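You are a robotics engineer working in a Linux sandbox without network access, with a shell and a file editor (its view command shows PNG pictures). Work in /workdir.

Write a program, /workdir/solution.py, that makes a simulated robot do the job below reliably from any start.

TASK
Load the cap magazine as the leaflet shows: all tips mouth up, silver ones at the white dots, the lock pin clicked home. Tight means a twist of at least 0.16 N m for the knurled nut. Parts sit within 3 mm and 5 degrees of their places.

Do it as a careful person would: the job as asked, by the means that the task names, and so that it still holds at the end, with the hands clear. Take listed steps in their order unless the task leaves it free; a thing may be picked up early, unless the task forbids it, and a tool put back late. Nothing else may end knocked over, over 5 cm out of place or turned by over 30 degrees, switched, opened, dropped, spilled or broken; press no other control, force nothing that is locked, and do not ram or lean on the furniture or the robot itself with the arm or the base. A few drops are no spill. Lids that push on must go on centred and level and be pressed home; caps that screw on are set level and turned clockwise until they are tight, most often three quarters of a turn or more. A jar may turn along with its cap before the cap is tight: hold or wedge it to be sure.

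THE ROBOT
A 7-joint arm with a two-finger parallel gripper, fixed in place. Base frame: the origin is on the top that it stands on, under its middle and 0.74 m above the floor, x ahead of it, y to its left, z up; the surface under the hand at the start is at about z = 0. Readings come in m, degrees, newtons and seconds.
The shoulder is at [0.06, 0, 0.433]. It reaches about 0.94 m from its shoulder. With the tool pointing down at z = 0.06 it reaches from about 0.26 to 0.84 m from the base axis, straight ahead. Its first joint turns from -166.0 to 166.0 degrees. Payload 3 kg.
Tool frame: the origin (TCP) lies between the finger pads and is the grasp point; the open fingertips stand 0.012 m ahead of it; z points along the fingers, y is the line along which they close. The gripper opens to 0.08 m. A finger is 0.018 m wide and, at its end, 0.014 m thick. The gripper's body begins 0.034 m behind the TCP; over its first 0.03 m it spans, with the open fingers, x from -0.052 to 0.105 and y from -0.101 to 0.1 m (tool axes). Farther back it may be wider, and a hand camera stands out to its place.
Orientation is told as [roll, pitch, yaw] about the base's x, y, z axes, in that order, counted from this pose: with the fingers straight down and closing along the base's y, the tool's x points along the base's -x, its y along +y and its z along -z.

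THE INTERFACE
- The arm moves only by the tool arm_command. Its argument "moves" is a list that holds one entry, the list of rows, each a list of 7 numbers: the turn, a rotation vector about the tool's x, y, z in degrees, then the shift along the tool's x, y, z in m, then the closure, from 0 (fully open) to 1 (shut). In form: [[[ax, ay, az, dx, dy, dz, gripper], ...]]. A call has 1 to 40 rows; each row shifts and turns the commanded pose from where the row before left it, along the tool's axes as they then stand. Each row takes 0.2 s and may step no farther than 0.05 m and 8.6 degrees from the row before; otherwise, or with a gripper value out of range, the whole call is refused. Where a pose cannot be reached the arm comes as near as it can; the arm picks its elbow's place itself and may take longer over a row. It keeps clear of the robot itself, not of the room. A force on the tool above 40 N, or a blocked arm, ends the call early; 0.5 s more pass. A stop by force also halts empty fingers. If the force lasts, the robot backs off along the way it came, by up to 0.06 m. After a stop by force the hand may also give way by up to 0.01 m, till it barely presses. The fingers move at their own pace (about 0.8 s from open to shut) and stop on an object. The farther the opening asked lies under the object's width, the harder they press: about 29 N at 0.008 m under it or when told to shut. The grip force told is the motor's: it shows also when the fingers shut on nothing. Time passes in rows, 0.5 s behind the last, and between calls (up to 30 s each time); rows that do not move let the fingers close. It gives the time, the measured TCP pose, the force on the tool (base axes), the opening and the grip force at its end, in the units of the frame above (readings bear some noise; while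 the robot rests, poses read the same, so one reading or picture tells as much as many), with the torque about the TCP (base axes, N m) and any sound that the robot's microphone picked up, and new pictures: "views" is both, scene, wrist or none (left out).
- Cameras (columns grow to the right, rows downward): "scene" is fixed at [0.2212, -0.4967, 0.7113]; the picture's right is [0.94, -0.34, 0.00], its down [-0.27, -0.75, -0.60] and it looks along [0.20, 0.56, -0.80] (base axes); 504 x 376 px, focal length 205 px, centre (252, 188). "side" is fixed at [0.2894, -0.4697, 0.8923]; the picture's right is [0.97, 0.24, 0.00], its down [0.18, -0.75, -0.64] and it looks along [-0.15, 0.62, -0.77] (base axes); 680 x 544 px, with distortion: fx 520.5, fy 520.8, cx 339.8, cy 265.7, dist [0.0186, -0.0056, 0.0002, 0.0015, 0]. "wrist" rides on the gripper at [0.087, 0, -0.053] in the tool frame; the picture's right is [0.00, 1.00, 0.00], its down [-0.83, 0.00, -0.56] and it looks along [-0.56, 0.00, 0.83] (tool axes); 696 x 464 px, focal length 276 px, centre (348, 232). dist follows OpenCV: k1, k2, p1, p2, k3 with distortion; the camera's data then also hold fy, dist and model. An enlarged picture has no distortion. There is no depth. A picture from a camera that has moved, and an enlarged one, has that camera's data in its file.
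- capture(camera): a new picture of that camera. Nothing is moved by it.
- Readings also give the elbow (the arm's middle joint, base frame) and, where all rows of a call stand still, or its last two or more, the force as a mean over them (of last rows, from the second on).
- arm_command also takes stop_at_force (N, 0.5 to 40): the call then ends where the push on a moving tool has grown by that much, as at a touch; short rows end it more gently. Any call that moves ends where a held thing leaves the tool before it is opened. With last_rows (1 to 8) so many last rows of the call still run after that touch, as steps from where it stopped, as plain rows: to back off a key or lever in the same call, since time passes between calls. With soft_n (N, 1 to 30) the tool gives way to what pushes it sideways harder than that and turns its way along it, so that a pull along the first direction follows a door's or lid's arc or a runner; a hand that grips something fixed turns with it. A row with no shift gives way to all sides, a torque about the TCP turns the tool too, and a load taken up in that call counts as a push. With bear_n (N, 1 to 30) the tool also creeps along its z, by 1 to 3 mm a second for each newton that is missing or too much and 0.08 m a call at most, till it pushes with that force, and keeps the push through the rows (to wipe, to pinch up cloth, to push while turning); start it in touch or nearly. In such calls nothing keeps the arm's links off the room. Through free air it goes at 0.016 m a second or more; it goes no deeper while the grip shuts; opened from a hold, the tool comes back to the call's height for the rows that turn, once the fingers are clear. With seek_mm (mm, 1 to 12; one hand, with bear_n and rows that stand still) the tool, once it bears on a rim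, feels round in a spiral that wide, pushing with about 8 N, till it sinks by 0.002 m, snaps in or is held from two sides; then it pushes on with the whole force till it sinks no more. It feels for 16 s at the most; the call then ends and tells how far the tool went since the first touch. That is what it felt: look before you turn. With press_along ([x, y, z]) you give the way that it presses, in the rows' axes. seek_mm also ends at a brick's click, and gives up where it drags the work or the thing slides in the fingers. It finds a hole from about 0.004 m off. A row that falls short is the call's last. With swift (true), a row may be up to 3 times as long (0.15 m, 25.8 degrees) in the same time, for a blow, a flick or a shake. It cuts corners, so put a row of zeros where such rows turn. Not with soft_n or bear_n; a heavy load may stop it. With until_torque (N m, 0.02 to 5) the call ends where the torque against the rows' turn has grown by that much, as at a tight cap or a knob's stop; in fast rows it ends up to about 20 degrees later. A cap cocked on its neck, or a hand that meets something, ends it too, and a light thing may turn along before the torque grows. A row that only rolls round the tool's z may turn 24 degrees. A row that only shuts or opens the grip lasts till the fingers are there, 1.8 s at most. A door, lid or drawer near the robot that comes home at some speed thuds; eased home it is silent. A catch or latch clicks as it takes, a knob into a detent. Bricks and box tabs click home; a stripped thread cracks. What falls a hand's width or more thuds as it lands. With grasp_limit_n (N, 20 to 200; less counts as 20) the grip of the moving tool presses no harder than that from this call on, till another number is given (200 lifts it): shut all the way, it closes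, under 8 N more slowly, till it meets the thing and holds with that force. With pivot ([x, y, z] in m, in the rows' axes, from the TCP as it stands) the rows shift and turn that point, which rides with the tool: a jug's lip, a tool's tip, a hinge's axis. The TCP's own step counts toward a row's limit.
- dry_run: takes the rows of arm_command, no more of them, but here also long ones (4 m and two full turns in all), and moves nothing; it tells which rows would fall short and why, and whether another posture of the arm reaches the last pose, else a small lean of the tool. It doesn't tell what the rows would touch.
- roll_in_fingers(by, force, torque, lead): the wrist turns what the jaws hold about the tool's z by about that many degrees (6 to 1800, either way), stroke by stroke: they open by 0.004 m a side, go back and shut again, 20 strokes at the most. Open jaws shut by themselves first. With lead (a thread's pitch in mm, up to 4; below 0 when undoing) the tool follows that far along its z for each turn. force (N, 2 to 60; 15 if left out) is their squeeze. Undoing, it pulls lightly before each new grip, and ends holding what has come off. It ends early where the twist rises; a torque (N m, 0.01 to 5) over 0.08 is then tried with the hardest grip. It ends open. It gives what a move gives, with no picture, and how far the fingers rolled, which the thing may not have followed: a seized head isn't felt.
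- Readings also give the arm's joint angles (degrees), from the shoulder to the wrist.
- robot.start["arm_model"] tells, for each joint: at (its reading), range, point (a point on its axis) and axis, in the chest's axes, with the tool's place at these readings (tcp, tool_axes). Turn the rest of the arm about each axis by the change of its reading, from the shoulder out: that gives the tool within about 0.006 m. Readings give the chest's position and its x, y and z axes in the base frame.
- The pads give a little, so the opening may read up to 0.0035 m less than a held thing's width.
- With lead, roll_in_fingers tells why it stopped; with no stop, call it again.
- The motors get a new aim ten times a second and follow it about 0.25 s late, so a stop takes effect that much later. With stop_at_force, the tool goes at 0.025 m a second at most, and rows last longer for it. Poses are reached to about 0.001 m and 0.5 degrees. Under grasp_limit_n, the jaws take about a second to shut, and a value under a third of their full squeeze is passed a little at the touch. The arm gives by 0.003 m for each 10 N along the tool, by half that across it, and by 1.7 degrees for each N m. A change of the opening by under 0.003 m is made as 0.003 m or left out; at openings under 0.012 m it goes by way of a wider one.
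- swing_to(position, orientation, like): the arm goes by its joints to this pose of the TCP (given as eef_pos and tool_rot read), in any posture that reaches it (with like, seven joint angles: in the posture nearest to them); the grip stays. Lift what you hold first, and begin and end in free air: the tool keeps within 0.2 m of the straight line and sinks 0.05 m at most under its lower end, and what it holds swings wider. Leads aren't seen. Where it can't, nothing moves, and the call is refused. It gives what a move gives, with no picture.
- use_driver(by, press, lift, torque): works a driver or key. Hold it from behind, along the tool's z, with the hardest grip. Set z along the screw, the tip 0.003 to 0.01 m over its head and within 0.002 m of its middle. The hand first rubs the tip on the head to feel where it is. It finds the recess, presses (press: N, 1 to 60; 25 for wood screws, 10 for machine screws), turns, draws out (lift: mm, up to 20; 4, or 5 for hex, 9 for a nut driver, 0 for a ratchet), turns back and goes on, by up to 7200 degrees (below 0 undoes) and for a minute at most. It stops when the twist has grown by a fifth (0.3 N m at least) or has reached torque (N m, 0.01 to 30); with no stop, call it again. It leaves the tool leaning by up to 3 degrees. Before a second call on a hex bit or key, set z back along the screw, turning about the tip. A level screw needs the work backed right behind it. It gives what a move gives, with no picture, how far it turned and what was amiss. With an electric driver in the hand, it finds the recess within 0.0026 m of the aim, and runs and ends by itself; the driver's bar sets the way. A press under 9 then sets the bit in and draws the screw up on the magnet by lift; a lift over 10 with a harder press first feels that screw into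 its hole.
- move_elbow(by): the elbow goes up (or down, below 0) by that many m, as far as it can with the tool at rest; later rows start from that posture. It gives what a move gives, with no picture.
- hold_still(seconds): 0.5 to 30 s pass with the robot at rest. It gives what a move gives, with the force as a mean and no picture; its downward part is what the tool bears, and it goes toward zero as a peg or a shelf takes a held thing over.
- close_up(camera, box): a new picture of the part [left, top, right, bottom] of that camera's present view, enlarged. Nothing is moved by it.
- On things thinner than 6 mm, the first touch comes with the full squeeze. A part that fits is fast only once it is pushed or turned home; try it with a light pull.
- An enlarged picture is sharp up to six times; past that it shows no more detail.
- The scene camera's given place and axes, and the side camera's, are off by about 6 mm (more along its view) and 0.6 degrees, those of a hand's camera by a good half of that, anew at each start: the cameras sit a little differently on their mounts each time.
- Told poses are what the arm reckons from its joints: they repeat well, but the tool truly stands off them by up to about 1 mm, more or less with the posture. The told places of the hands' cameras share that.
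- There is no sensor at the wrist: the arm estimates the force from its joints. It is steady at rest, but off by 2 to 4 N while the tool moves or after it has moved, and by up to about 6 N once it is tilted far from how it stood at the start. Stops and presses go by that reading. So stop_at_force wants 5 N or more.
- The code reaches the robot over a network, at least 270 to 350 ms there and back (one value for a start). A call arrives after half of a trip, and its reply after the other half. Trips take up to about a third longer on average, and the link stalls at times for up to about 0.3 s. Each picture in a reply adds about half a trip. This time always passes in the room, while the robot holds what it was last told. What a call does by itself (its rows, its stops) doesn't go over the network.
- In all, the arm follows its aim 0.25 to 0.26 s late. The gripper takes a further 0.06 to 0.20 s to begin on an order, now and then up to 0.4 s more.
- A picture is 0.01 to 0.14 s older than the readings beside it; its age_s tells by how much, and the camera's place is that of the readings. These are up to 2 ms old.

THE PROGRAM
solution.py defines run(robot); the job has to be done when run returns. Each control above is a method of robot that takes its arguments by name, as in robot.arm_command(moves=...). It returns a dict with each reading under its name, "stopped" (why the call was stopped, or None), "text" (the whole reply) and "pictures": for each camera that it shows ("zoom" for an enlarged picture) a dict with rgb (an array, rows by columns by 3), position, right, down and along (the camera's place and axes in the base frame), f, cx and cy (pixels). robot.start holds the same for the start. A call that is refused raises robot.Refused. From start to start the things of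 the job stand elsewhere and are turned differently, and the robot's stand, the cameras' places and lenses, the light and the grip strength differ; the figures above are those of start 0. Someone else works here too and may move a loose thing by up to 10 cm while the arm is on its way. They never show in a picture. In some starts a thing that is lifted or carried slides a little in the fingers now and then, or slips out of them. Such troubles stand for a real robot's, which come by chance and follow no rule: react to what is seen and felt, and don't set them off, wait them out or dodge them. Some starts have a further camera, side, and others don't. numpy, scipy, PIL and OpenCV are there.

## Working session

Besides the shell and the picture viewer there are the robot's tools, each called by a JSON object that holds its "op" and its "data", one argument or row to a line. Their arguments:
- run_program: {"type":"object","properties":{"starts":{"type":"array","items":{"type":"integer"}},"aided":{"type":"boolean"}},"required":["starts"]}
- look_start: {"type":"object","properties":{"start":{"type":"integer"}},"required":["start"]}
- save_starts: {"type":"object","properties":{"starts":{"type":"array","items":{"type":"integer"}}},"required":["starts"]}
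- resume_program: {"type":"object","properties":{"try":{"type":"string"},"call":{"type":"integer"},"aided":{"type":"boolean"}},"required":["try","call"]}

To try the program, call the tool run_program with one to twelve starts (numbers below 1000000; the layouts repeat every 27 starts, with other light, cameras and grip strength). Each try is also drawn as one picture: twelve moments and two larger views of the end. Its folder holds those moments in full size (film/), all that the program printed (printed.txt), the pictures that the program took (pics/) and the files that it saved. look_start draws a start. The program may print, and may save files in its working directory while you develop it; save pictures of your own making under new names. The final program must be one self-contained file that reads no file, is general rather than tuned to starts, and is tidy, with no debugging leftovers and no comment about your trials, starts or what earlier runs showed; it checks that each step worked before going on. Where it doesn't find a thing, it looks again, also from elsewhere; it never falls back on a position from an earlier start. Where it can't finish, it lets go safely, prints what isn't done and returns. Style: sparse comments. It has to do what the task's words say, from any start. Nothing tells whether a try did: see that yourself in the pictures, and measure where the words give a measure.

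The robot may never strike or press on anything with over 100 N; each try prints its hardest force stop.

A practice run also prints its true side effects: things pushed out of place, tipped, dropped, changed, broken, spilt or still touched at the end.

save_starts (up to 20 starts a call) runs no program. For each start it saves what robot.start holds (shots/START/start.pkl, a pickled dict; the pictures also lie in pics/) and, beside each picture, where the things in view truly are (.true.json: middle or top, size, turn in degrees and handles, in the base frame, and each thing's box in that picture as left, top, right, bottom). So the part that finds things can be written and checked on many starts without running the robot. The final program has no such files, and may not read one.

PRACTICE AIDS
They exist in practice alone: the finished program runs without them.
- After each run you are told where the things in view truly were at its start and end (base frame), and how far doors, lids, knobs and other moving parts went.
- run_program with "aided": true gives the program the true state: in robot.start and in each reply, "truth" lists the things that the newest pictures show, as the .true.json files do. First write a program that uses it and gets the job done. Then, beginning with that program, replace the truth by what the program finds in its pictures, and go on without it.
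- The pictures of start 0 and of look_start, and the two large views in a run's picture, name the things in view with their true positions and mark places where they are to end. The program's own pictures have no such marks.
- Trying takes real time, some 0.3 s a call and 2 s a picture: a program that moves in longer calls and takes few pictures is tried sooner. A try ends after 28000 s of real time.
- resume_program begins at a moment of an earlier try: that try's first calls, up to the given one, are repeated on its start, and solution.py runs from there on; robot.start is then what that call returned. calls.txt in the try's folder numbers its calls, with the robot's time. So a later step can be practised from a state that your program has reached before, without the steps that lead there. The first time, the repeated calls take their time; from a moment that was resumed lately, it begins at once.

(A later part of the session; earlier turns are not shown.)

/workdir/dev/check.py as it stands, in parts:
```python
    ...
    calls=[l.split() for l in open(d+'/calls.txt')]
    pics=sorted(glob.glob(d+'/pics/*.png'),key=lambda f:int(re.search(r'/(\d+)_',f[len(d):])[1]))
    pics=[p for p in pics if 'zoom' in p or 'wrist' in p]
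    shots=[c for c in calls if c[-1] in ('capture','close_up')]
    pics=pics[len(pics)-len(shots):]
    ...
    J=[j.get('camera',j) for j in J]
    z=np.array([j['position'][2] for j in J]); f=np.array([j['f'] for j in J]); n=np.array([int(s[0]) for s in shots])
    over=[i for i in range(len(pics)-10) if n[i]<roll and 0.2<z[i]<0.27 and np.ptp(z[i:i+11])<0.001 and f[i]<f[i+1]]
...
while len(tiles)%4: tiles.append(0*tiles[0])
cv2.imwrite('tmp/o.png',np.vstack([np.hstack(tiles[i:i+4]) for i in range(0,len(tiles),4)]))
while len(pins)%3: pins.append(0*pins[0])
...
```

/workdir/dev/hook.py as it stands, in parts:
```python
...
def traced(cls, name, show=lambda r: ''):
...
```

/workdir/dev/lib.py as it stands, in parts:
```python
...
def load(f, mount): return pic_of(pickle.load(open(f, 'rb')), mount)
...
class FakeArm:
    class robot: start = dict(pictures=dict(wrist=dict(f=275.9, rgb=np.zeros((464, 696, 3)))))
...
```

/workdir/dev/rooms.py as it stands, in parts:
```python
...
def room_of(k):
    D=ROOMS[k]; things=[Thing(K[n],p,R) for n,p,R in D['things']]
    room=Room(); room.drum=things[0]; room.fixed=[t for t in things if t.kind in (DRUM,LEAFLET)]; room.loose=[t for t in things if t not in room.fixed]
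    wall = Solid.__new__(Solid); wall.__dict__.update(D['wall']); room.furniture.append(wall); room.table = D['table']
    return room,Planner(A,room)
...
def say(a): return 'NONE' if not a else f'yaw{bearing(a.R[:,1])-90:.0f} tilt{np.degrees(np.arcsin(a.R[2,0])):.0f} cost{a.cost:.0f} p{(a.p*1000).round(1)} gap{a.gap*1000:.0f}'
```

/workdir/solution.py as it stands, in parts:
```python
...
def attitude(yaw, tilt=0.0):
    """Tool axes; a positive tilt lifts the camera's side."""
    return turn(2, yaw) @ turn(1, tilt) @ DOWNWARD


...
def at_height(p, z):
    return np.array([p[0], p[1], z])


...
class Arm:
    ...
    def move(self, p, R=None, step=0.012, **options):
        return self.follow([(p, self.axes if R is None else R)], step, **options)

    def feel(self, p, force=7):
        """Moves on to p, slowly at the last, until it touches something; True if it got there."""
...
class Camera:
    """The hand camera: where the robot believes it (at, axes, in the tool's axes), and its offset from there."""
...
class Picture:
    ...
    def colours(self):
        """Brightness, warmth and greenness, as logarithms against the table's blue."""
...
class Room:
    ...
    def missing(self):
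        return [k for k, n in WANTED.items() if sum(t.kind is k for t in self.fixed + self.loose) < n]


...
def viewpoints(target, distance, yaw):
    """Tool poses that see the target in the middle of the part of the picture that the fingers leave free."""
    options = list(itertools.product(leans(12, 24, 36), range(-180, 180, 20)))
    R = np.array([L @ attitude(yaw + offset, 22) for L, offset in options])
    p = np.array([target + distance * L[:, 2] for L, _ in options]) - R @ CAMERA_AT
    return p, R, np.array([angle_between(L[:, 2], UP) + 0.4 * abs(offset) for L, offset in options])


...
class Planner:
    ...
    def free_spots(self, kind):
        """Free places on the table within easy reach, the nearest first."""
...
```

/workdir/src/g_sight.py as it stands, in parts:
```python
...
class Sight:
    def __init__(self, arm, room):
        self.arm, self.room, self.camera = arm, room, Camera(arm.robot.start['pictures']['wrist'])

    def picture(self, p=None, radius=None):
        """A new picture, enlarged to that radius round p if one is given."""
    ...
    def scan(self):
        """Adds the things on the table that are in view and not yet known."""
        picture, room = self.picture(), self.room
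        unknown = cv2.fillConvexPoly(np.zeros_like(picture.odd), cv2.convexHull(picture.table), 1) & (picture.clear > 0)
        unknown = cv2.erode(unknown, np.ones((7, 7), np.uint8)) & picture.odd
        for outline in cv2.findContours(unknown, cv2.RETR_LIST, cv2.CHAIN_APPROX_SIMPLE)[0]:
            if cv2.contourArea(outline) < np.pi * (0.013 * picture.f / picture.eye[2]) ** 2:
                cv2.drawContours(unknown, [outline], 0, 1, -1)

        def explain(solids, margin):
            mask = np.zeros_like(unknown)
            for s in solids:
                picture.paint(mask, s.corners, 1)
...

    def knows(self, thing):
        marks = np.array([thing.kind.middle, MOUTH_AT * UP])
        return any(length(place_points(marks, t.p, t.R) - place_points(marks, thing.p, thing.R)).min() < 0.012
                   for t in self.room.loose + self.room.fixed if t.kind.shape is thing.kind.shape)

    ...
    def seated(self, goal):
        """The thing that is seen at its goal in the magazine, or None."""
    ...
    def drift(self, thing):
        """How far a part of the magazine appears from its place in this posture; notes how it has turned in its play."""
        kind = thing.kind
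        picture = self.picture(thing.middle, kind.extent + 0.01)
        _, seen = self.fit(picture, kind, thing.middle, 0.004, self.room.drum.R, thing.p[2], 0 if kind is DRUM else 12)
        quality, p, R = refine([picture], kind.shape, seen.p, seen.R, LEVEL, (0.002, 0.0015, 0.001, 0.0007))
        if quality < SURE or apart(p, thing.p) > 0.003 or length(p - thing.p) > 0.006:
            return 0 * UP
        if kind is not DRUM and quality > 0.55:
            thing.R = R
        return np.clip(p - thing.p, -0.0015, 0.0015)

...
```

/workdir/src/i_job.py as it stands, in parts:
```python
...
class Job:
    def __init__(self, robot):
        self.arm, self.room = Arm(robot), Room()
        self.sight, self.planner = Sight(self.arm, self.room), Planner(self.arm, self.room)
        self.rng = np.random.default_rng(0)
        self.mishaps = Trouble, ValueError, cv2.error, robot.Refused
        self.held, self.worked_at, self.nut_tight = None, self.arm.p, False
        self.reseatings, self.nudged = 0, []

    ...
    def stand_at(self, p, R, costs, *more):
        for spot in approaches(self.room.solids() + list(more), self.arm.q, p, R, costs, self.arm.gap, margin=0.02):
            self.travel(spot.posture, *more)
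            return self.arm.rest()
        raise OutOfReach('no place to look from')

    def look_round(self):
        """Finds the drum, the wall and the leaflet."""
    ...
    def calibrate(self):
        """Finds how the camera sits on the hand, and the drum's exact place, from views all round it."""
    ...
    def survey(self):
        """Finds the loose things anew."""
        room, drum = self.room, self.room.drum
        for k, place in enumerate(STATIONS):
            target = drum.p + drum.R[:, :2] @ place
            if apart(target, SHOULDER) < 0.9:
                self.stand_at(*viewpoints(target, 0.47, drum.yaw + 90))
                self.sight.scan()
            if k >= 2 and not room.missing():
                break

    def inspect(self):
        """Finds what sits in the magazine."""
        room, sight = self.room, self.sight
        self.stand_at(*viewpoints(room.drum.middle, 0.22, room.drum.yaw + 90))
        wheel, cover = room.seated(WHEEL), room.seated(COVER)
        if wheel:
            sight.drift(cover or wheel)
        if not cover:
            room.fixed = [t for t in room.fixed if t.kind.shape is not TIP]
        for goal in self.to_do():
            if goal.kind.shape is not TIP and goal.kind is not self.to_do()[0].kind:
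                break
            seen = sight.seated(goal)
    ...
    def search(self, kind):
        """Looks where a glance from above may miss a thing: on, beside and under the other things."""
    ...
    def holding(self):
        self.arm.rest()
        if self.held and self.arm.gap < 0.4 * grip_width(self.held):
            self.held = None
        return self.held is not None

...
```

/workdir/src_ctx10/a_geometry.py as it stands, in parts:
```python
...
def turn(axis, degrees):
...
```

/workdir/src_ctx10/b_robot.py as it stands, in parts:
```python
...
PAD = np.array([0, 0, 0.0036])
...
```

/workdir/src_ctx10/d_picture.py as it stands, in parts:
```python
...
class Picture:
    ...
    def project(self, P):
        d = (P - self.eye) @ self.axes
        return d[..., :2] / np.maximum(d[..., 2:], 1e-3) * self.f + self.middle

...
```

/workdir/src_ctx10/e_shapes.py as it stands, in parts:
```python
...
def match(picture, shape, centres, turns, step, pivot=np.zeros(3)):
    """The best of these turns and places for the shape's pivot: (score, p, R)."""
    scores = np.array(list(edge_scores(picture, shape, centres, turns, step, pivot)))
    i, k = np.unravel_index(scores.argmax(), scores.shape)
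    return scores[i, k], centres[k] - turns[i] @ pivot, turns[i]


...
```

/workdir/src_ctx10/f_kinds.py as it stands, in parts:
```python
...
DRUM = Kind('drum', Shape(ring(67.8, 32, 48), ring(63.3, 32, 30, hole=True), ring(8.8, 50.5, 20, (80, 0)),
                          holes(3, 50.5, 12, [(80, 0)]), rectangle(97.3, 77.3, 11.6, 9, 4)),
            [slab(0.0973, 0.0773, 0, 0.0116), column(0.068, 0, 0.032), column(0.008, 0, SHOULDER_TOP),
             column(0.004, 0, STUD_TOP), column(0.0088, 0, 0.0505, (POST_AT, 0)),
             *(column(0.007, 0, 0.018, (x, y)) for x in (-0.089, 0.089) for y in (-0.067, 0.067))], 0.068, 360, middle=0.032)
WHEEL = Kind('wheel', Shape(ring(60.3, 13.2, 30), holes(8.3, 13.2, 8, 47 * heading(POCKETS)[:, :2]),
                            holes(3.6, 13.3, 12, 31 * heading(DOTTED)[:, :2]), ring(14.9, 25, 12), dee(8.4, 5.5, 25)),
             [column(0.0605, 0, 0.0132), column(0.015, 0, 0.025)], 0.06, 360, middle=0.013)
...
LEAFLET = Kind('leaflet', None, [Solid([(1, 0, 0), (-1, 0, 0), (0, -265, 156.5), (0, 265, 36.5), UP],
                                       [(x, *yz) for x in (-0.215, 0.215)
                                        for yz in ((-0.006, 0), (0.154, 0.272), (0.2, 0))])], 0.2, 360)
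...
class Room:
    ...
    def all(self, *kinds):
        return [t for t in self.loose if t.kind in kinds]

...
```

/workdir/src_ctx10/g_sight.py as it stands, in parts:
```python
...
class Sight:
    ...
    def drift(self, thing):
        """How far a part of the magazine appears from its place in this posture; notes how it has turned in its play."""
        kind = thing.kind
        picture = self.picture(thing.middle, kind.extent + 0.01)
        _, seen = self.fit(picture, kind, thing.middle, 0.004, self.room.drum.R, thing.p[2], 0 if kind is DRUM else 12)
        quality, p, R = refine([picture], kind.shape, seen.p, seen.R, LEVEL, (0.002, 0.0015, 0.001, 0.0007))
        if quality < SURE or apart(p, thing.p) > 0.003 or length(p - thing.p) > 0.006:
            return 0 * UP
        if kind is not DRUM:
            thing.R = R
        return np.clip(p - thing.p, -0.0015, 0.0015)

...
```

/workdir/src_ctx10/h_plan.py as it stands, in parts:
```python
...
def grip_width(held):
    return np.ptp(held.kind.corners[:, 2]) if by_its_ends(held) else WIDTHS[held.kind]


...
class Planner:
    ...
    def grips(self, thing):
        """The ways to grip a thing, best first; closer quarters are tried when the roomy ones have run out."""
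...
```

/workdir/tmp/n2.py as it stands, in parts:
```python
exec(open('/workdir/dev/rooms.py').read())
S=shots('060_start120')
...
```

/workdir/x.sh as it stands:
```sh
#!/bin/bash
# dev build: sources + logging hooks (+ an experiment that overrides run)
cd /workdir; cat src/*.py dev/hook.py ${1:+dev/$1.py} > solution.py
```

View /workdir/runs/063_start159/film.png

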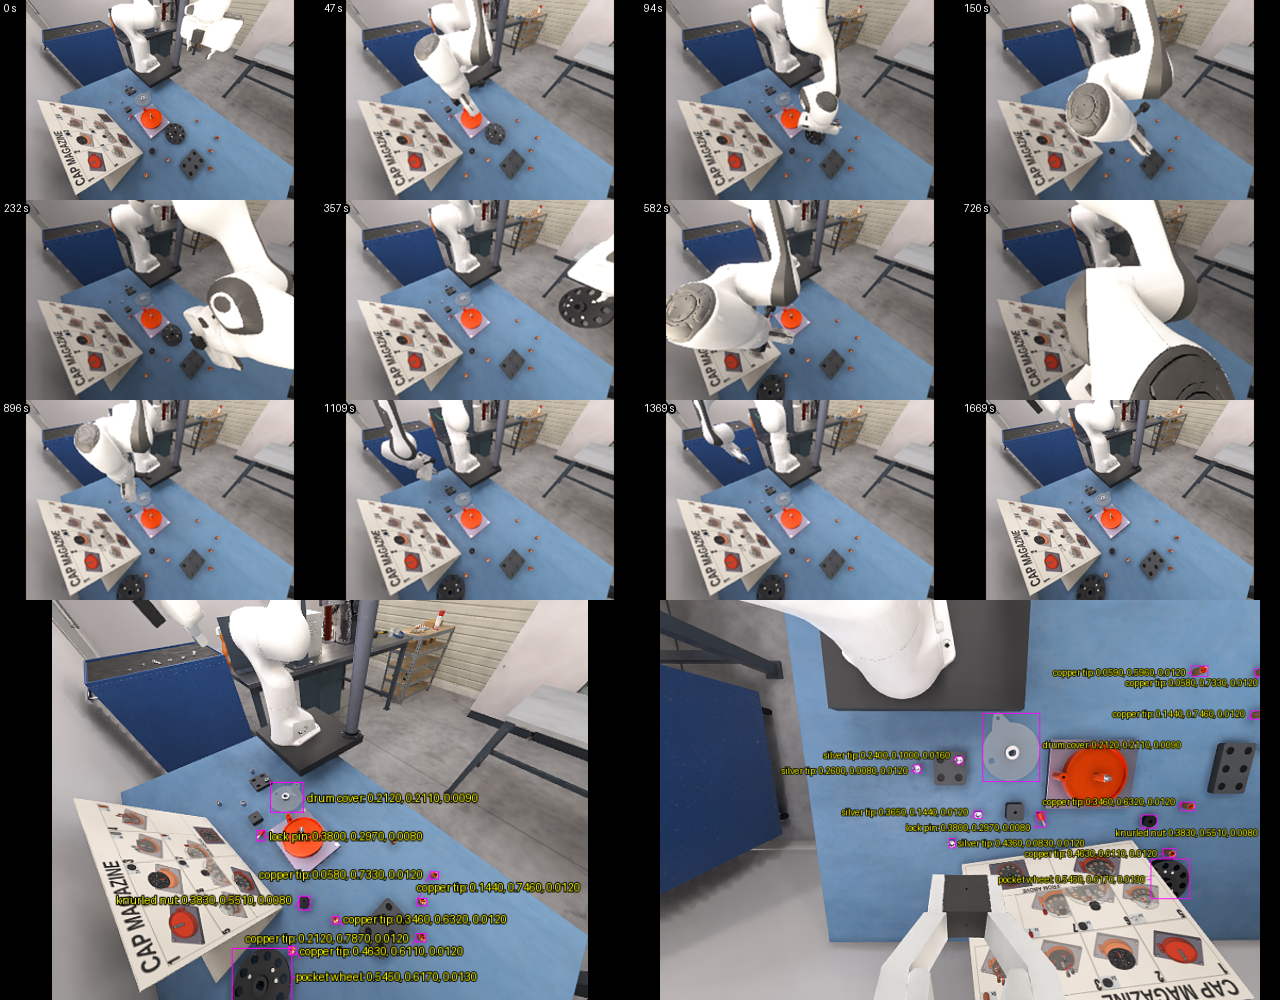

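```bash
cd /workdir; awk '{printf "%s:%s:%s ", $1,int($2),substr($4,1,5)}' runs/063_start159/calls.txt | cut -c1-5200 | tail -c 4600; echo; cat dev/mkr.py; cat dev/rooms.py | head -30; ls runs/*start24 runs/*_start132 -d
```

```text
8:close 53:69:close 54:70:close 55:70:close 56:71:close 57:72:close 58:74:swing 59:75:hold_ 60:76:captu 61:76:close 62:79:arm_c 63:82:swing 64:83:dry_r 65:85:arm_c 66:86:close 67:87:arm_c 68:88:hold_ 69:89:arm_c 70:91:hold_ 71:92:arm_c 72:93:hold_ 73:94:arm_c 74:97:arm_c 75:99:arm_c 76:100:hold_ 77:101:arm_c 78:103:arm_c 79:105:hold_ 80:106:hold_ 81:108:swing 82:109:hold_ 83:110:close 84:110:close 85:111:close 86:111:close 87:112:close 88:112:close 89:113:close 90:113:close 91:114:close 92:114:close 93:115:close 94:117:swing 95:119:hold_ 96:119:captu 97:120:close 98:121:close 99:121:close 100:122:close 101:123:close 102:124:close 103:125:close 104:126:close 105:127:close 106:128:close 107:129:close 108:129:close 109:130:close 110:133:swing 111:134:hold_ 112:135:captu 113:135:close 114:136:close 115:136:close 116:137:close 117:138:close 118:138:close 119:139:close 120:142:swing 121:143:hold_ 122:143:captu 123:144:close 124:147:swing 125:149:hold_ 126:149:close 127:151:swing 128:153:hold_ 129:153:close 130:156:swing 131:158:hold_ 132:158:close 133:162:arm_c 134:164:swing 135:164:dry_r 136:167:arm_c 137:167:close 138:168:arm_c 139:170:hold_ 140:172:arm_c 141:174:arm_c 142:176:hold_ 143:177:arm_c 144:179:arm_c 145:180:hold_ 146:181:close 147:183:swing 148:184:hold_ 149:186:swing 150:187:hold_ 151:187:close 152:188:close 153:189:close 154:189:close 155:190:close 156:190:close 157:191:close 158:191:close 159:192:close 160:193:close 161:193:close 162:196:swing 163:197:hold_ 164:197:captu 165:198:close 166:199:close 167:200:close 168:200:close 169:201:close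 170:203:close 171:203:close 172:204:close 173:205:close 174:206:close 175:207:close 176:208:close 177:209:close 178:212:swing 179:213:hold_ 180:213:captu 181:214:close 182:215:close 183:215:close 184:216:close 185:217:close 186:217:close 187:218:close 188:220:swing 189:222:hold_ 190:222:captu 191:223:close 192:226:swing 193:228:hold_ 194:228:close 195:230:swing 196:232:hold_ 197:232:close 198:235:swing 199:237:hold_ 200:237:close 201:241:arm_c 202:244:swing 203:244:dry_r 204:246:arm_c 205:247:close 206:248:arm_c 207:249:hold_ 208:252:arm_c 209:254:arm_c 210:255:hold_ 211:257:arm_c 212:258:arm_c 213:260:hold_ 214:260:close 215:264:swing 216:265:hold_ 217:267:swing 218:270:swing 219:271:hold_ 220:271:close 221:272:close 222:272:close 223:273:close 224:273:close 225:274:close 226:274:close 227:275:close 228:276:close 229:276:close 230:277:close 231:279:swing 232:280:hold_ 233:281:captu 234:281:close 235:282:close 236:283:close 237:284:close 238:285:close 239:285:close 240:286:close 241:287:close 242:288:close 243:289:close 244:290:close 245:291:close 246:292:close 247:293:close 248:293:close 249:294:close 250:295:close 251:296:close 252:297:close 253:298:close 254:298:close 255:299:close 256:302:swing 257:303:hold_ 258:304:captu 259:304:close 260:305:close 261:306:close 262:306:close 263:307:close 264:308:close 265:309:close 266:310:close 267:311:close 268:312:close 269:312:close 270:313:close 271:314:close 272:315:close 273:316:close 274:317:close 275:319:swing 276:321:hold_ 277:321:captu 278:321:close 279:322:close 280:323:close 281:323:close 282:324:close 283:325:close 284:325:close 285:326:close 286:327:close 287:328:close 288:329:close 289:330:close 290:330:close 291:331:close 292:331:close 293:332:close 294:334:swing 295:335:hold_ 296:336:captu 297:336:close 298:337:close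 299:338:close 300:338:close 301:339:close 302:340:close 303:340:close 304:341:close 305:341:close 306:344:swing 307:345:hold_ 308:345:captu 309:346:close 310:347:close 311:347:close 312:348:close 313:348:close 314:349:close 315:349:close 316:350:close 317:351:close 318:351:close 319:352:close 320:352:close 321:353:close 322:357:swing 323:358:hold_ 324:358:captu 325:359:close 326:360:close 327:360:close 328:361:close 329:361:close 330:362:close 331:363:close 332:363:close 333:364:close 334:364:close 335:365:close 336:366:close 337:366:close 338:367:close 339:367:close 340:368:close 341:369:close 342:371:swing 343:372:hold_ 344:372:captu 345:373:close 346:374:close 347:374:close 348:375:close 349:376:close 350:376:close 351:377:close 352:377:close 353:378:close 354:379:close 355:379:close 356:382:swing 357:384:hold_ 358:384:captu 359:385:close 360:387:swing 361:389:hold_ 362:389:captu 363:390:close 364:390:close 365:391:close 366:392:close 367:392:close 368:396:swing 369:398:hold_ 370:398:captu 371:399:close 372:403:swing 373:404:hold_ 374:404:close 375:407:swing 376:408:hold_ 377:409:close 378:411:swing 379:412:hold_ 380:413:close 381:418:swing 382:421:swing 383:422:hold_ 384:422:close 385:425:swing

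# python3 dev/mkr.py RUN DONE [extra.py] -> solution.py that resumes the job with DONE goals fitted
import sys,pickle,base64,os
run,done=sys.argv[1],int(sys.argv[2])
import glob
d=open(glob.glob(f'/workdir/runs/{run}')[0]+'/room.pkl','rb').read()
extra=open('/workdir/dev/'+sys.argv[3]+'.py').read() if len(sys.argv)>3 else 'def before(job): pass\n'
open('/workdir/dev/r.py','w').write(f'''
import base64
D = pickle.loads(base64.b64decode({base64.b64encode(d)!r}))
{extra}
def run(robot):
    robot.start['pictures'] = robot.capture(camera='wrist')['pictures']
    job = Job(robot); room = job.room; job.arm.n = 0
    K = {{k.name: k for k in (DRUM, LEAFLET, CLUTTER, *BLOCKS, *WANTED)}}
    things = [Thing(K[n], p, R) for n, p, R in D['things']]
    room.drum = things[0]; room.fixed = [t for t in things if t.kind in (DRUM, LEAFLET)]
    wall = Solid.__new__(Solid); wall.__dict__.update(D['wall']); room.furniture.append(wall); room.table = D['table']
    job.sight.camera.offset = D['mount']
    room.fixed += job.goals()[:{done}]
    room.loose = [t for t in things if t.kind in BLOCKS]
    job.surveyed = 1
    job.arm.closure = 1 - job.arm.gap / 0.08
    job.arm.move(job.arm.aim + 0.05 * UP)
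    before(job)
    job.look_round = job.calibrate = lambda: None
    survey = job.survey
    def first(): job.survey = survey; job.take_stock()
    job.survey = first
    try: job.work()
    except (Trouble, Overtime) as e: print("Stopped", repr(e))
    job.withdraw(); log('END real', round(time.time() - T0))
''')
os.system('/workdir/x.sh r')
exec(open('/workdir/dev/lib.py').read())
K = {k.name: k for k in (DRUM, LEAFLET, CLUTTER, *BLOCKS, *WANTED)}
ROOMS={}
for f in sorted(glob.glob('/workdir/runs/0[3-9]*_start*/room.pkl')):
    try: D=pickle.load(open(f,'rb'))
    except Exception: continue
    if len(D['things'])>15 and 'table' in D: ROOMS[int(f.split('start')[1].split('/')[0])%27]=D
class A: q=np.array([0,0,0,150,0,30,0.]); p=np.array([.4,0,.2])
def room_of(k):
    D=ROOMS[k]; things=[Thing(K[n],p,R) for n,p,R in D['things']]
    room=Room(); room.drum=things[0]; room.fixed=[t for t in things if t.kind in (DRUM,LEAFLET)]; room.loose=[t for t in things if t not in room.fixed]
    wall = Solid.__new__(Solid); wall.__dict__.update(D['wall']); room.furniture.append(wall); room.table = D['table']
    return room,Planner(A,room)
def lying(kind,xy,yaw):
    R=turn(2,yaw)@LYING; return Thing(kind,at_height(xy,0.008)-R@kind.middle,R)
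def say(a): return 'NONE' if not a else f'yaw{bearing(a.R[:,1])-90:.0f} tilt{np.degrees(np.arcsin(a.R[2,0])):.0f} cost{a.cost:.0f} p{(a.p*1000).round(1)} gap{a.gap*1000:.0f}'
runs/030_start24
runs/031_start24
runs/033_start24
runs/061_start132
```

```bash
cd /workdir && cat > tmp/w159.py <<'E'
exec(open('/workdir/dev/rooms.py').read())
room,pl=room_of(24)
lf=room.seated(LEAFLET); print('leaflet',lf.p,lf.yaw,'drum',room.drum.p,room.drum.yaw)
w=room.all(WHEEL)[0]; w.p=np.array([.545,.617,0]); w.R=turn(2,27)
print('in leaflet axes',(w.p-lf.p)@lf.R, 'in drum axes',(w.p-room.drum.p)@room.drum.R)
for g in itertools.islice(pl.grips(w),3): print(say(g))
import json
calls=[l.split() for l in open('runs/063_start159/calls.txt')]
d='runs/063_start159'
pics=sorted(glob.glob(d+'/pics/*.png'),key=lambda f:int(re.search(r'/(\d+)_',f[len(d):])[1]))
pics=[p for p in pics if 'zoom' in p or 'wrist' in p]
shots=[c for c in calls if c[-1] in ('capture','close_up')]
pics=pics[len(pics)-len(shots):]
T=[]
for s,p in zip(shots,pics):
    n=int(s[0])
    if not 215<n<420: continue
    j=json.load(open(p[:-3]+'json')); A=np.array([j['right'],j['down'],j['along']]).T
    v=(w.middle-np.array(j['position']))@A; u=v[:2]/v[2]*j['f']+[j['cx'],j['cy']]
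    if v[2]>0 and 0<u[0]<696 and 0<u[1]<464:
        im=cv2.resize(cv2.imread(p),(348,232),interpolation=cv2.INTER_AREA); cv2.putText(im,f'{n} {s[-1]}',(5,20),0,0.6,(0,255,255),2); T.append(im); print(n,s[-1],np.round(j['position'],2),u.round())
T=T[:16]
while len(T)%4: T.append(0*T[0])
cv2.imwrite('tmp/o.png',np.vstack([np.hstack(T[i:i+4]) for i in range(0,len(T),4)]))
E
python3 tmp/w159.py
```

```text
leaflet [0.4592 0.3179 0.    ] -80.34075667374289 drum [0.275  0.3991 0.    ] -90.15230160478028
in leaflet axes [-0.2805  0.1348  0.    ] in drum axes [-0.2186  0.2694  0.    ]
233 capture [0.15 0.66 0.46] [291. 342.]
243 close_up [0.15 0.66 0.46] [386. 415.]
258 capture [0.22 0.4  0.47] [465. 353.]
277 capture [0.21 0.1  0.47] [624. 352.]
308 capture [0.01 0.4  0.47] [455. 443.]
324 capture [0.03 0.73 0.47] [292. 438.]
344 capture [0.36 0.63 0.46] [301. 243.]
346 close_up [0.36 0.63 0.46] [257. 191.]
347 close_up [0.36 0.63 0.46] [425. 359.]
350 close_up [0.36 0.63 0.46] [276. 400.]
354 close_up [0.36 0.63 0.46] [574. 431.]
358 capture [0.43 0.1  0.47] [651. 243.]
362 capture [0.38 0.4  0.47] [474. 270.]
363 close_up [0.38 0.4  0.47] [257. 258.]
364 close_up [0.38 0.4  0.47] [372. 383.]
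365 close_up [0.38 0.4  0.47] [240.  93.]
366 close_up [0.38 0.4  0.47] [282. 411.]
367 close_up [0.38 0.4  0.47] [186. 123.]
412 close_up [0.28 0.23 0.25] [670. 425.]
```

View /workdir/tmp/o.png

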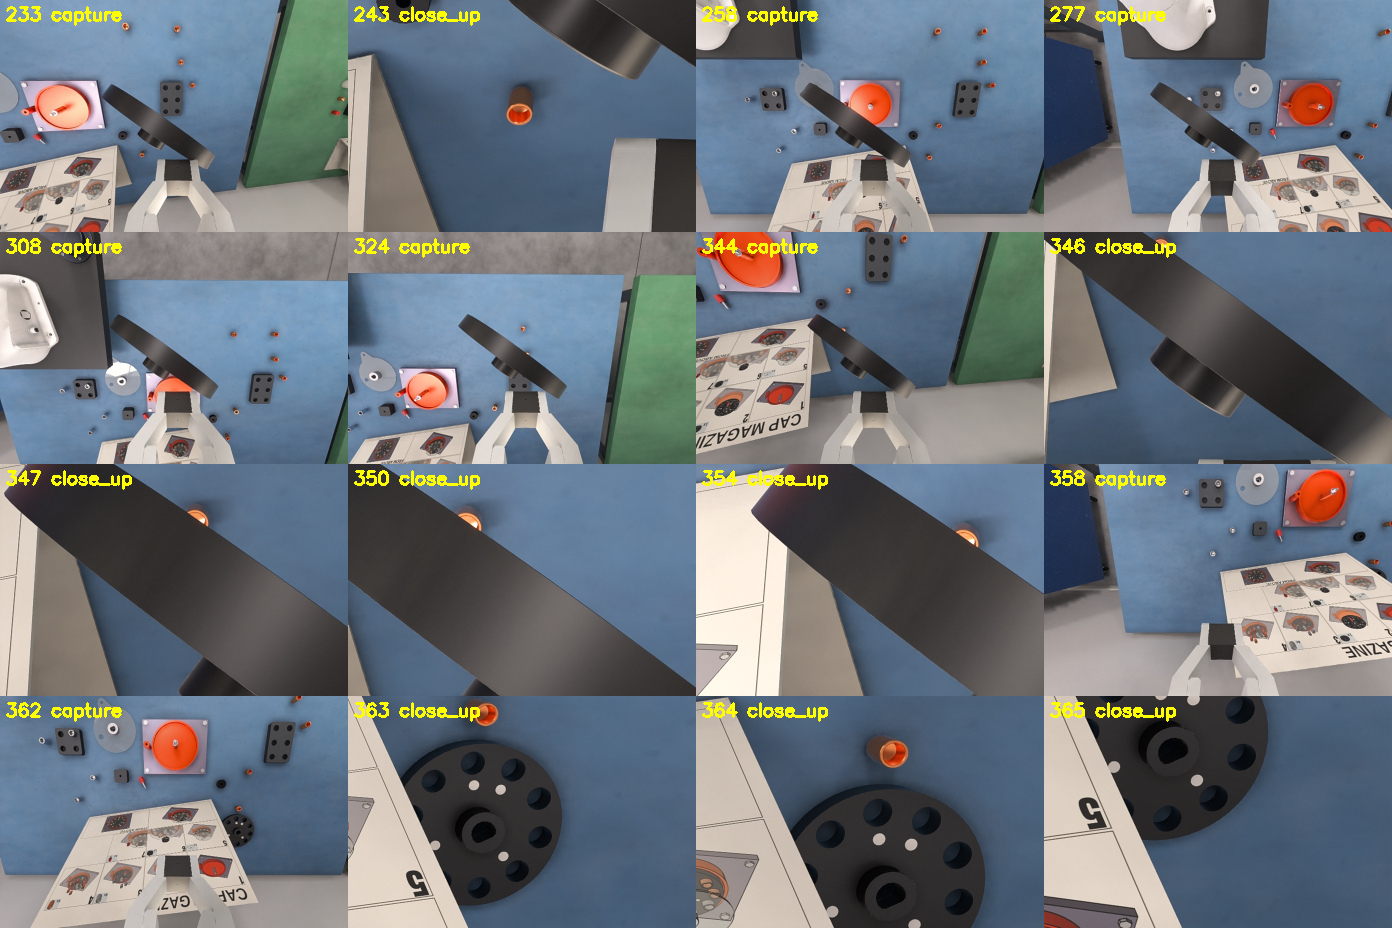

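```bash
cd /workdir && cat > dev/seen.py <<'E'
# python3 dev/seen.py RUN n n ... -> tmp/o.png, pictures of a clean run by call number
import sys,glob,re,cv2,numpy as np,json
d=glob.glob('runs/'+sys.argv[1])[0]
calls=[l.split() for l in open(d+'/calls.txt')]
pics=sorted(glob.glob(d+'/pics/*.png'),key=lambda f:int(re.search(r'/(\d+)_',f[len(d):])[1]))
pics=[p for p in pics if 'zoom' in p or 'wrist' in p]
shots=[c for c in calls if c[-1] in ('capture','close_up')]
P={int(s[0]):p for s,p in zip(shots,pics[len(pics)-len(shots):])}
T=[]
for n in map(int,sys.argv[2:]):
    im=cv2.resize(cv2.imread(P[n]),(464,309),interpolation=cv2.INTER_AREA); cv2.putText(im,str(n),(5,20),0,0.6,(0,255,255),2); T.append(im)
    j=json.load(open(P[n][:-3]+'json')); print(n,j['position'],j['along'])
while len(T)%3: T.append(0*T[0])
cv2.imwrite('tmp/o.png',np.vstack([np.hstack(T[i:i+3]) for i in range(0,len(T),3)]))
E
python3 dev/seen.py 063_start159 146 151 205 214 220 233
```

```text
146 [0.1476, 0.5174, 0.1454] [0.4863, 0.2806, -0.8276]
151 [0.2761, 0.4, 0.2521] [0.2083, -0.0016, -0.9781]
205 [0.2441, 0.4785, 0.1252] [0.0037, 0.4782, -0.8783]
214 [0.2442, 0.4782, 0.16] [0.0035, 0.478, -0.8784]
220 [0.2758, 0.3998, 0.2513] [0.2114, -0.0001, -0.9774]
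233 [0.1483, 0.661, 0.459] [0.3525, 0.1408, -0.9252]
```

View /workdir/tmp/o.png

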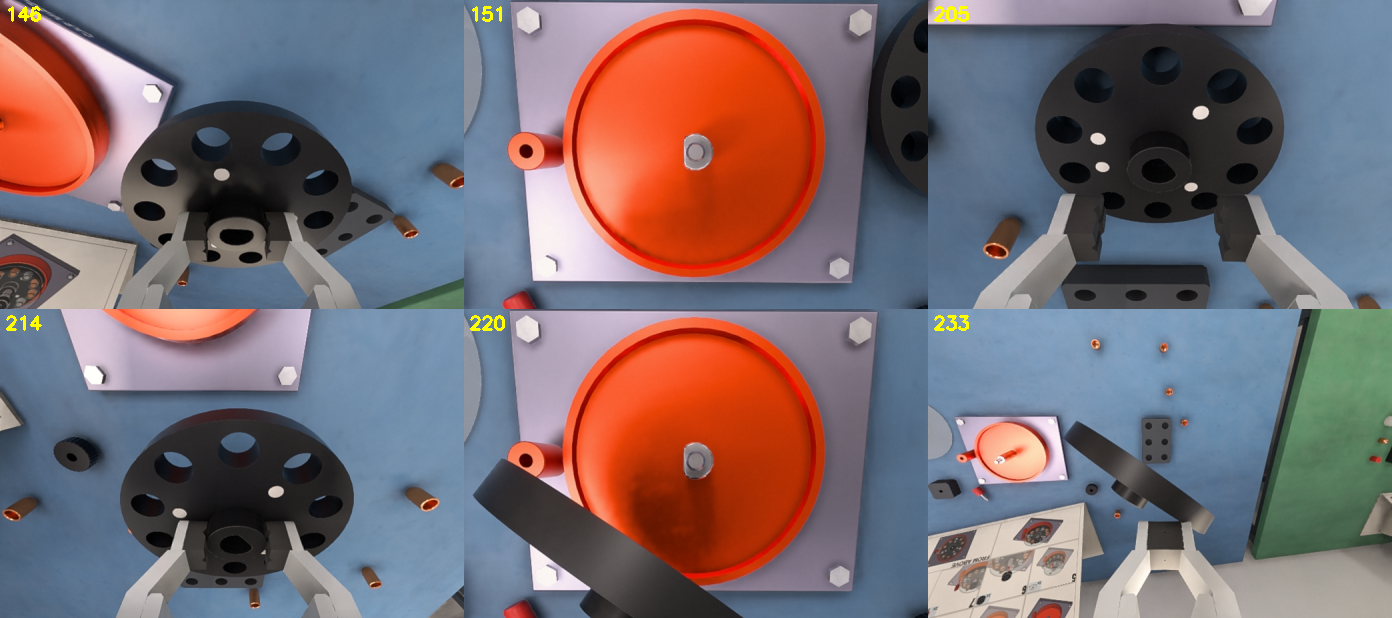

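```bash
cd /workdir && python3 - <<'E'
import glob,re,collections
takes=collections.Counter(); slips=collections.Counter(); per={}
for f in sorted(glob.glob('runs/04[4-9]_*/log.txt')+glob.glob('runs/0[56]*_*/log.txt')):
    L=open(f).read().split('\n')
    if not any(l.startswith('look_round') for l in L): continue
    kind=None; ev=[]; k=0
    for l in L:
        m=re.match(r'take\[\d+\] t[\d.]+ real\d+ ([a-z ]+)\[',l)
        if m: kind=m[1]; takes[kind]+=1; k+=1
        if 'TROUBLE in install' in l and ('slipped' in l or 'stopped on its way' in l):
            slips[kind]+=1; ev.append(f'{kind[:3]}@{k}')
    per[f.split('/')[1]]=ev
for k in takes: print(k,takes[k],slips[k],round(slips[k]/takes[k],3))
print(len(per),collections.Counter(len(v) for v in per.values()))
print({k[4:]:v for k,v in per.items() if len(v)>1 or any('whe' in e for e in v)})
E
```

```text
wheel 69 2 0.029
silver tip 377 21 0.056
copper tip 432 9 0.021
cover 62 1 0.016
nut 70 4 0.057
pin 111 4 0.036
66 Counter({0: 44, 1: 10, 2: 7, 3: 4, 5: 1})
{'start19': ['sil@6', 'cov@15', 'pin@20'], 'start70': ['whe@1'], 'start81': ['cop@8', 'cop@11'], 'start89': ['sil@4', 'sil@6', 'nut@20'], 'start91': ['sil@5', 'sil@7'], 'start109': ['sil@2', 'sil@5', 'cop@9'], 'start111': ['sil@3', 'sil@6'], 'start115': ['sil@3', 'sil@6'], 'start117': ['whe@1', 'sil@6', 'pin@25'], 'start120': ['sil@3', 'cop@11', 'nut@18', 'nut@19', 'pin@23'], 'start131': ['sil@2', 'cop@8'], 'start137': ['sil@3', 'cop@11'], 'start141': ['nut@18', 'pin@21']}
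```

```bash
cd /workdir && cp solution.py tmp/solution_063.py && python3 - <<'E'
def sub(f,a,b):
    s=open(f).read(); assert s.count(a)==1,(f,a,s.count(a)); open(f,'w').write(s.replace(a,b))
sub('src/g_sight.py',"""Camera(arm.robot.start['pictures']['wrist'])
""","""Camera(arm.robot.start['pictures']['wrist'])
        self.dark = []
""")
sub('src/g_sight.py',"""        picture, room = self.picture(), self.room
        unknown = cv2.fill""","""        picture, room = self.picture(), self.room
        self.dark = [*self.dark[-2:], (picture.colours[..., 0] < -0.5) & (picture.clear > 0)]
        unknown = cv2.fill""")
sub('src/g_sight.py',"""    def knows(self, thing):
""","""    def fouled(self):
        \"\"\"Whether something dark hangs from the fingers: it has kept its place in the picture from scan to scan.\"\"\"
        return np.all(self.dark, 0).mean() > 0.015

    def knows(self, thing):
""")
sub('src/i_job.py',"""                self.sight.scan()
            if k >= 2 and not room.missing():
                break
""","""                self.sight.scan()
            if k == 2 and WHEEL in room.missing() and self.sight.fouled():
                self.shed_wheel()
            if k >= 2 and not room.missing():
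                break

    def shed_wheel(self):
        \"\"\"A wheel that slips may catch on a fingertip; lowering it onto a free part of the table levers it off.\"\"\"
        arm, R = self.arm, attitude(np.arange(0, 360, 20))
        for spot in self.planner.free_spots(WHEEL)[:1]:
            self.stand_at(np.tile(at_height(spot, 0.2), (len(R), 1)), R, np.zeros(len(R)))
            arm.feel(at_height(spot, 0.03), 10)
            arm.move(at_height(spot, 0.2))
            self.stand_at(*viewpoints(spot, 0.47, self.room.drum.yaw + 90))
            self.sight.scan()
""")
E
cat > dev/roomonly.py <<'E'
def run(robot):
    job = Job(robot); job.look_round(); job.calibrate(); job.survey()
E
./x.sh roomonly; cat dev/lib.py | head -20
cat > tmp/foul.py <<'E'
exec(open('/workdir/dev/lib.py').read())
import json
def pics_of(d):
    calls=[l.split() for l in open(d+'/calls.txt')]
    pics=sorted(glob.glob(d+'/pics/*.png'),key=lambda f:int(re.search(r'/(\d+)_',f[len(d):])[1]))
    pics=[p for p in pics if 'zoom' in p or 'wrist' in p]
    shots=[c for c in calls if c[-1] in ('capture','close_up')]
    return [(int(s[0]),p) for s,p in zip(shots,pics[len(pics)-len(shots):]) if s[-1]=='capture']
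for d in sorted(glob.glob('/workdir/runs/06[23]_start*')):
    D=[];out=[]
    for n,p in pics_of(d)[2:14]:
        j=json.load(open(p[:-3]+'json')); j['rgb']=cv2.imread(p)[...,::-1]
        pic=Picture(j,Camera(j),0.0); D=[*D[-2:],(pic.colours[...,0]<-0.5)&(pic.clear>0)]
        if len(D)==3: out.append(f'{n}:{np.all(D,0).mean():.3f}')
    print(d[-3:],*out)
E
python3 tmp/foul.py
```

```text
import glob, pickle, sys, time
sys.path.insert(0, '/workdir/tmp'); from mont import mont
for _f in sorted(glob.glob('/workdir/src/*.py')): exec(compile(open(_f).read(), _f, 'exec'))
np.set_printoptions(precision=4, suppress=True, linewidth=170)
def bgr(p): return p.rgb[..., ::-1].copy()
def dots(im, uv, col=(0, 255, 0), r=1.2):
    for u, v in uv.reshape(-1, 2):
        if abs(u) < 5e3 and abs(v) < 5e3: cv2.circle(im, (int((u - .5) * 16), int((v - .5) * 16)), int(r * 16), col, -1, cv2.LINE_AA, 4)
    return im
def pic_of(d, camera=None):
    if 'jpg' in d: d = dict(d, rgb=cv2.imdecode(d['jpg'], 1)[..., ::-1].copy())
    if camera is None:
        camera = Camera(d)
        if 'camera' in d: camera.__dict__.update(d['camera'])
        elif 'mount' in d: camera.offset = d['mount']
    p = Picture(d, camera, d['gap']); p.truth = d.get('truth'); p.n = d.get('n'); p.at = d.get('at'); return p
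def folder(r): return (glob.glob(f'/workdir/runs/{r}') or sorted(glob.glob(f'/workdir/runs/{r}*')))[-1]
def shots(r):
    out = {}
    with open(folder(r) + '/shots.pkl', 'rb') as f:
144 55:0.001
145 55:0.004 667:0.004 672:0.005 678:0.001 682:0.000 686:0.009 689:0.001 693:0.000 697:0.002
146 65:0.001 163:0.001 176:0.001 189:0.001 227:0.001 239:0.001 252:0.001
147 54:0.006 93:0.006 104:0.006 113:0.007 225:0.006 235:0.007 244:0.007 500:0.007 509:0.007 516:0.007
148 51:0.002
149 55:0.004 114:0.004 124:0.004 133:0.004 169:0.003 179:0.004 188:0.004
150 57:0.002 82:0.002 92:0.003 106:0.003 610:0.002 615:0.002 625:0.001
151 55:0.000 257:0.000 266:0.000 274:0.000
152 54:0.003 136:0.002 147:0.003 154:0.003 550:0.003 556:0.002 564:0.002
153 53:0.004 252:0.004 263:0.006 270:0.006 308:0.006 319:0.006 326:0.006 629:0.006 636:0.007 643:0.007
154 54:0.002 85:0.002 97:0.002 105:0.002 425:0.002 436:0.001 443:0.001
155 52:0.001
156 55:0.001 93:0.001 109:0.001 120:0.001 352:0.001 362:0.001 369:0.001
157 53:0.002
158 57:0.017 334:0.019 348:0.019 355:0.003 396:0.003 410:0.002 417:0.002
159 60:0.002 96:0.002 112:0.002 122:0.002 164:0.002 180:0.002 190:0.002 233:0.002 258:0.002 277:0.021
160 50:0.006 87:0.006 96:0.006 105:0.006
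161 55:0.002
162 52:0.004 116:0.004 124:0.004 135:0.004 824:0.004 829:0.005 835:0.001
163 58:0.002
164 57:0.003 123:0.003 134:0.003 143:0.003
165 61:0.004 130:0.004 145:0.004 158:0.004
166 54:0.000 161:0.000 171:0.000 180:0.000
167 57:0.002
```

{"op": "run_program", "data": {
  "starts": [159],
  "aided": true
}}

```text
start 159: the program ran to its end; ended at 78 s after 61 calls; force stops 0; side effects: none; picture: runs/064_start159/film.png
truly, at the start (base frame, m): pocket wheel middle [0.221, 0.562, 0.013], turned -156.0 degrees; copper tip middle [0.059, 0.596, 0.012], turned 69.0 degrees; copper tip middle [0.058, 0.733, 0.012], turned 163.0 degrees; copper tip middle [0.346, 0.632, 0.012], turned 174.0 degrees; copper tip middle [0.144, 0.746, 0.012], turned 90.0 degrees; copper tip middle [0.463, 0.611, 0.012], turned -55.0 degrees; copper tip middle [0.212, 0.787, 0.012], turned 66.0 degrees; silver tip middle [0.26, 0.008, 0.012], turned 40.0 degrees; silver tip middle [0.24, 0.1, 0.016], turned -90.0 degrees; silver tip middle [0.436, 0.083, 0.012], turned 22.0 degrees; silver tip middle [0.365, 0.144, 0.012], turned 87.0 degrees; drum cover middle [0.212, 0.211, 0.009], turned -157.0 degrees; knurled nut middle [0.383, 0.551, 0.008], turned -169.0 degrees; lock pin middle [0.38, 0.297, 0.008], turned 25.0 degrees
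truly, at the end (base frame, m): pocket wheel middle [0.221, 0.562, 0.013], turned -156.0 degrees; copper tip middle [0.059, 0.596, 0.012], turned 69.0 degrees; copper tip middle [0.058, 0.733, 0.012], turned 163.0 degrees; copper tip middle [0.346, 0.632, 0.012], turned 174.0 degrees; copper tip middle [0.144, 0.746, 0.012], turned 90.0 degrees; copper tip middle [0.463, 0.611, 0.012], turned -55.0 degrees; copper tip middle [0.212, 0.787, 0.012], turned 66.0 degrees; silver tip middle [0.26, 0.008, 0.012], turned 40.0 degrees; silver tip middle [0.24, 0.1, 0.016], turned -90.0 degrees; silver tip middle [0.436, 0.083, 0.012], turned 22.0 degrees; silver tip middle [0.365, 0.144, 0.012], turned 87.0 degrees; drum cover middle [0.212, 0.211, 0.009], turned -157.0 degrees; knurled nut middle [0.383, 0.551, 0.008], turned -169.0 degrees; lock pin middle [0.38, 0.297, 0.008], turned 25.0 degrees; coated tip block middle [0.26, 0.08, 0.008], turned -90.0 degrees; pin block middle [0.36, 0.23, 0.011], turned -90.0 degrees
```

```bash
cd /workdir && cat > tmp/foul.py <<'E'
exec(open('/workdir/dev/lib.py').read())
import json
def pics_of(d):
    calls=[l.split() for l in open(d+'/calls.txt')]
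    pics=sorted(glob.glob(d+'/pics/*.png'),key=lambda f:int(re.search(r'/(\d+)_',f[len(d):])[1]))
    pics=[p for p in pics if 'zoom' in p or 'wrist' in p]
    shots=[c for c in calls if c[-1] in ('capture','close_up')]
    return [(int(s[0]),p) for s,p in zip(shots,pics[len(pics)-len(shots):]) if s[-1]=='capture']
T=[]
for d in sorted(glob.glob('/workdir/runs/06[23]_start*')):
    D=[];out=[]
    for n,p in pics_of(d)[2:17]:
        j=json.load(open(p[:-3]+'json')); j['rgb']=cv2.imread(p)[...,::-1]
        pic=Picture(j,Camera(j),0.0); D=[*D[-2:],pic.odd*(pic.colours[...,0]<0)*pic.clear]
        if len(D)==3:
            M=cv2.erode(np.prod(D,0).astype(np.uint8),np.ones((9,9),np.uint8))
            M[int(pic.project(pic.tool_p+pic.tool_R@PAD)[1]):]=0
            out.append((round(M.mean(),4).item(),n))
    print(d[-3:],sorted(out)[::-1][:5 if '159' in d else 1])
print(pic.project(pic.tool_p+pic.tool_R@PAD))
E
python3 tmp/foul.py | tr '\n' ' '
```

```text
144 [(0.0068, 55)] 145 [(0.0405, 693)] 146 [(0.001, 163)] 147 [(0.0077, 235)] 148 [(0.0036, 51)] 149 [(0.0035, 124)] 150 [(0.0065, 82)] 151 [(0.0019, 274)] 152 [(0.0034, 147)] 153 [(0.004, 326)] 154 [(0.0037, 436)] 155 [(0.0049, 52)] 156 [(0.001, 109)] 157 [(0.0067, 53)] 158 [(0.0163, 57)] 159 [(0.06, 324), (0.0448, 308), (0.0235, 277), (0.0229, 296), (0.0066, 258)] 160 [(0.0031, 87)] 161 [(0.0094, 55)] 162 [(0.0077, 124)] 163 [(0.006, 58)] 164 [(0.0065, 134)] 165 [(0.0066, 145)] 166 [(0.0012, 161)] 167 [(0.0059, 57)] [348.     346.1633] 
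```

```bash
cd /workdir && cp src_ctx10/g_sight.py src/g_sight.py && python3 - <<'E'
def sub(f,a,b):
    s=open(f).read(); assert s.count(a)==1,(f,a,s.count(a)); open(f,'w').write(s.replace(a,b))
sub('src/g_sight.py',"""        if kind is not DRUM:
            thing.R = R
""","""        if kind is not DRUM and quality > 0.55:
            thing.R = R
""")
sub('src/i_job.py',"if k == 2 and WHEEL in room.missing() and self.sight.fouled():","if k == 2 and self.dropped is WHEEL and WHEEL in room.missing():")
sub('src/i_job.py',"self.reseatings, self.nudged = 0, []","self.reseatings, self.nudged, self.dropped = 0, [], None")
sub('src/i_job.py',"""grip_width(self.held):
            self.held = None
""","""grip_width(self.held):
            self.held, self.dropped = None, self.held.kind
""")
sub('src/i_job.py',"arm, R = self.arm, attitude(np.arange(0, 360, 20))","arm, R, self.dropped = self.arm, attitude(np.arange(0, 360, 20)), None")
E
cat src/*.py | diff - tmp/solution_063.py
cat > dev/wh.py <<'E'
CAP[0] = 520
traced(Job, 'shed_wheel')
def before(job): job.dropped = WHEEL
E
python3 dev/mkr.py 064_start159 0 wh
```

```text
1485c1485
<         self.reseatings, self.nudged, self.dropped = 0, [], None
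---
>         self.reseatings, self.nudged = 0, []
1551,1552d1550
<             if k == 2 and self.dropped is WHEEL and WHEEL in room.missing():
<                 self.shed_wheel()
1556,1565d1553
<     def shed_wheel(self):
<         """A wheel that slips may catch on a fingertip; lowering it onto a free part of the table levers it off."""
<         arm, R, self.dropped = self.arm, attitude(np.arange(0, 360, 20)), None
<         for spot in self.planner.free_spots(WHEEL)[:1]:
<             self.stand_at(np.tile(at_height(spot, 0.2), (len(R), 1)), R, np.zeros(len(R)))
<             arm.feel(at_height(spot, 0.03), 10)
<             arm.move(at_height(spot, 0.2))
<             self.stand_at(*viewpoints(spot, 0.47, self.room.drum.yaw + 90))
<             self.sight.scan()
< 
1714c1702
<             self.held, self.dropped = None, self.held.kind
---
>             self.held = None
```

{"op": "resume_program", "data": {
  "try": "063_start159",
  "call": 216,
  "aided": true
}}

```text
start 159: the program ran to its end; ended at 1542 s after 905 calls; force stops 0; side effects: none; picture: runs/065_start159/film.png
truly, at the start (base frame, m): pocket wheel middle [0.221, 0.562, 0.013], turned -156.0 degrees; copper tip middle [0.059, 0.596, 0.012], turned 69.0 degrees; copper tip middle [0.058, 0.733, 0.012], turned 163.0 degrees; copper tip middle [0.346, 0.632, 0.012], turned 174.0 degrees; copper tip middle [0.144, 0.746, 0.012], turned 90.0 degrees; copper tip middle [0.463, 0.611, 0.012], turned -55.0 degrees; copper tip middle [0.212, 0.787, 0.012], turned 66.0 degrees; silver tip middle [0.26, 0.008, 0.012], turned 40.0 degrees; silver tip middle [0.24, 0.1, 0.016], turned -90.0 degrees; silver tip middle [0.436, 0.083, 0.012], turned 22.0 degrees; silver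 tip middle [0.365, 0.144, 0.012], turned 87.0 degrees; drum cover middle [0.212, 0.211, 0.009], turned -157.0 degrees; knurled nut middle [0.383, 0.551, 0.008], turned -169.0 degrees; lock pin middle [0.38, 0.297, 0.008], turned 25.0 degrees
truly, at the end (base frame, m): pocket wheel middle [0.275, 0.4, 0.039], turned -90.0 degrees; copper tip middle [0.313, 0.372, 0.038], turned -162.0 degrees; copper tip middle [0.261, 0.444, 0.038], turned 44.0 degrees; copper tip middle [0.26, 0.355, 0.038], turned -76.0 degrees; copper tip middle [0.322, 0.399, 0.038], turned 80.0 degrees; copper tip middle [0.237, 0.427, 0.038], turned 52.0 degrees; copper tip middle [0.237, 0.372, 0.038], turned 65.0 degrees; silver tip middle [0.228, 0.399, 0.038], turned 20.0 degrees; silver tip middle [0.29, 0.444, 0.038], turned -179.0 degrees; silver tip middle [0.313, 0.427, 0.038], turned 21.0 degrees; silver tip middle [0.289, 0.355, 0.038], turned 116.0 degrees; drum cover middle [0.212, 0.211, 0.009], turned -157.0 degrees; knurled nut middle [0.383, 0.551, 0.008], turned -169.0 degrees; lock pin middle [0.38, 0.297, 0.008], turned 25.0 degrees; leaflet middle [0.555, 0.336, 0.133], turned -80.0 degrees; pin block middle [0.36, 0.23, 0.011], turned -90.0 degrees
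Trying again: the copper tip slipped out of the fingers.
Trying again: the arm was stopped on its way (the held thing left the tool; the commanded pose is now the measured one).
Trying again: the copper tip slipped out of the fingers.
Trying again: the copper tip needs another grip.
Trying again: a tip leans in its pocket.
Stopped Overtime()
```

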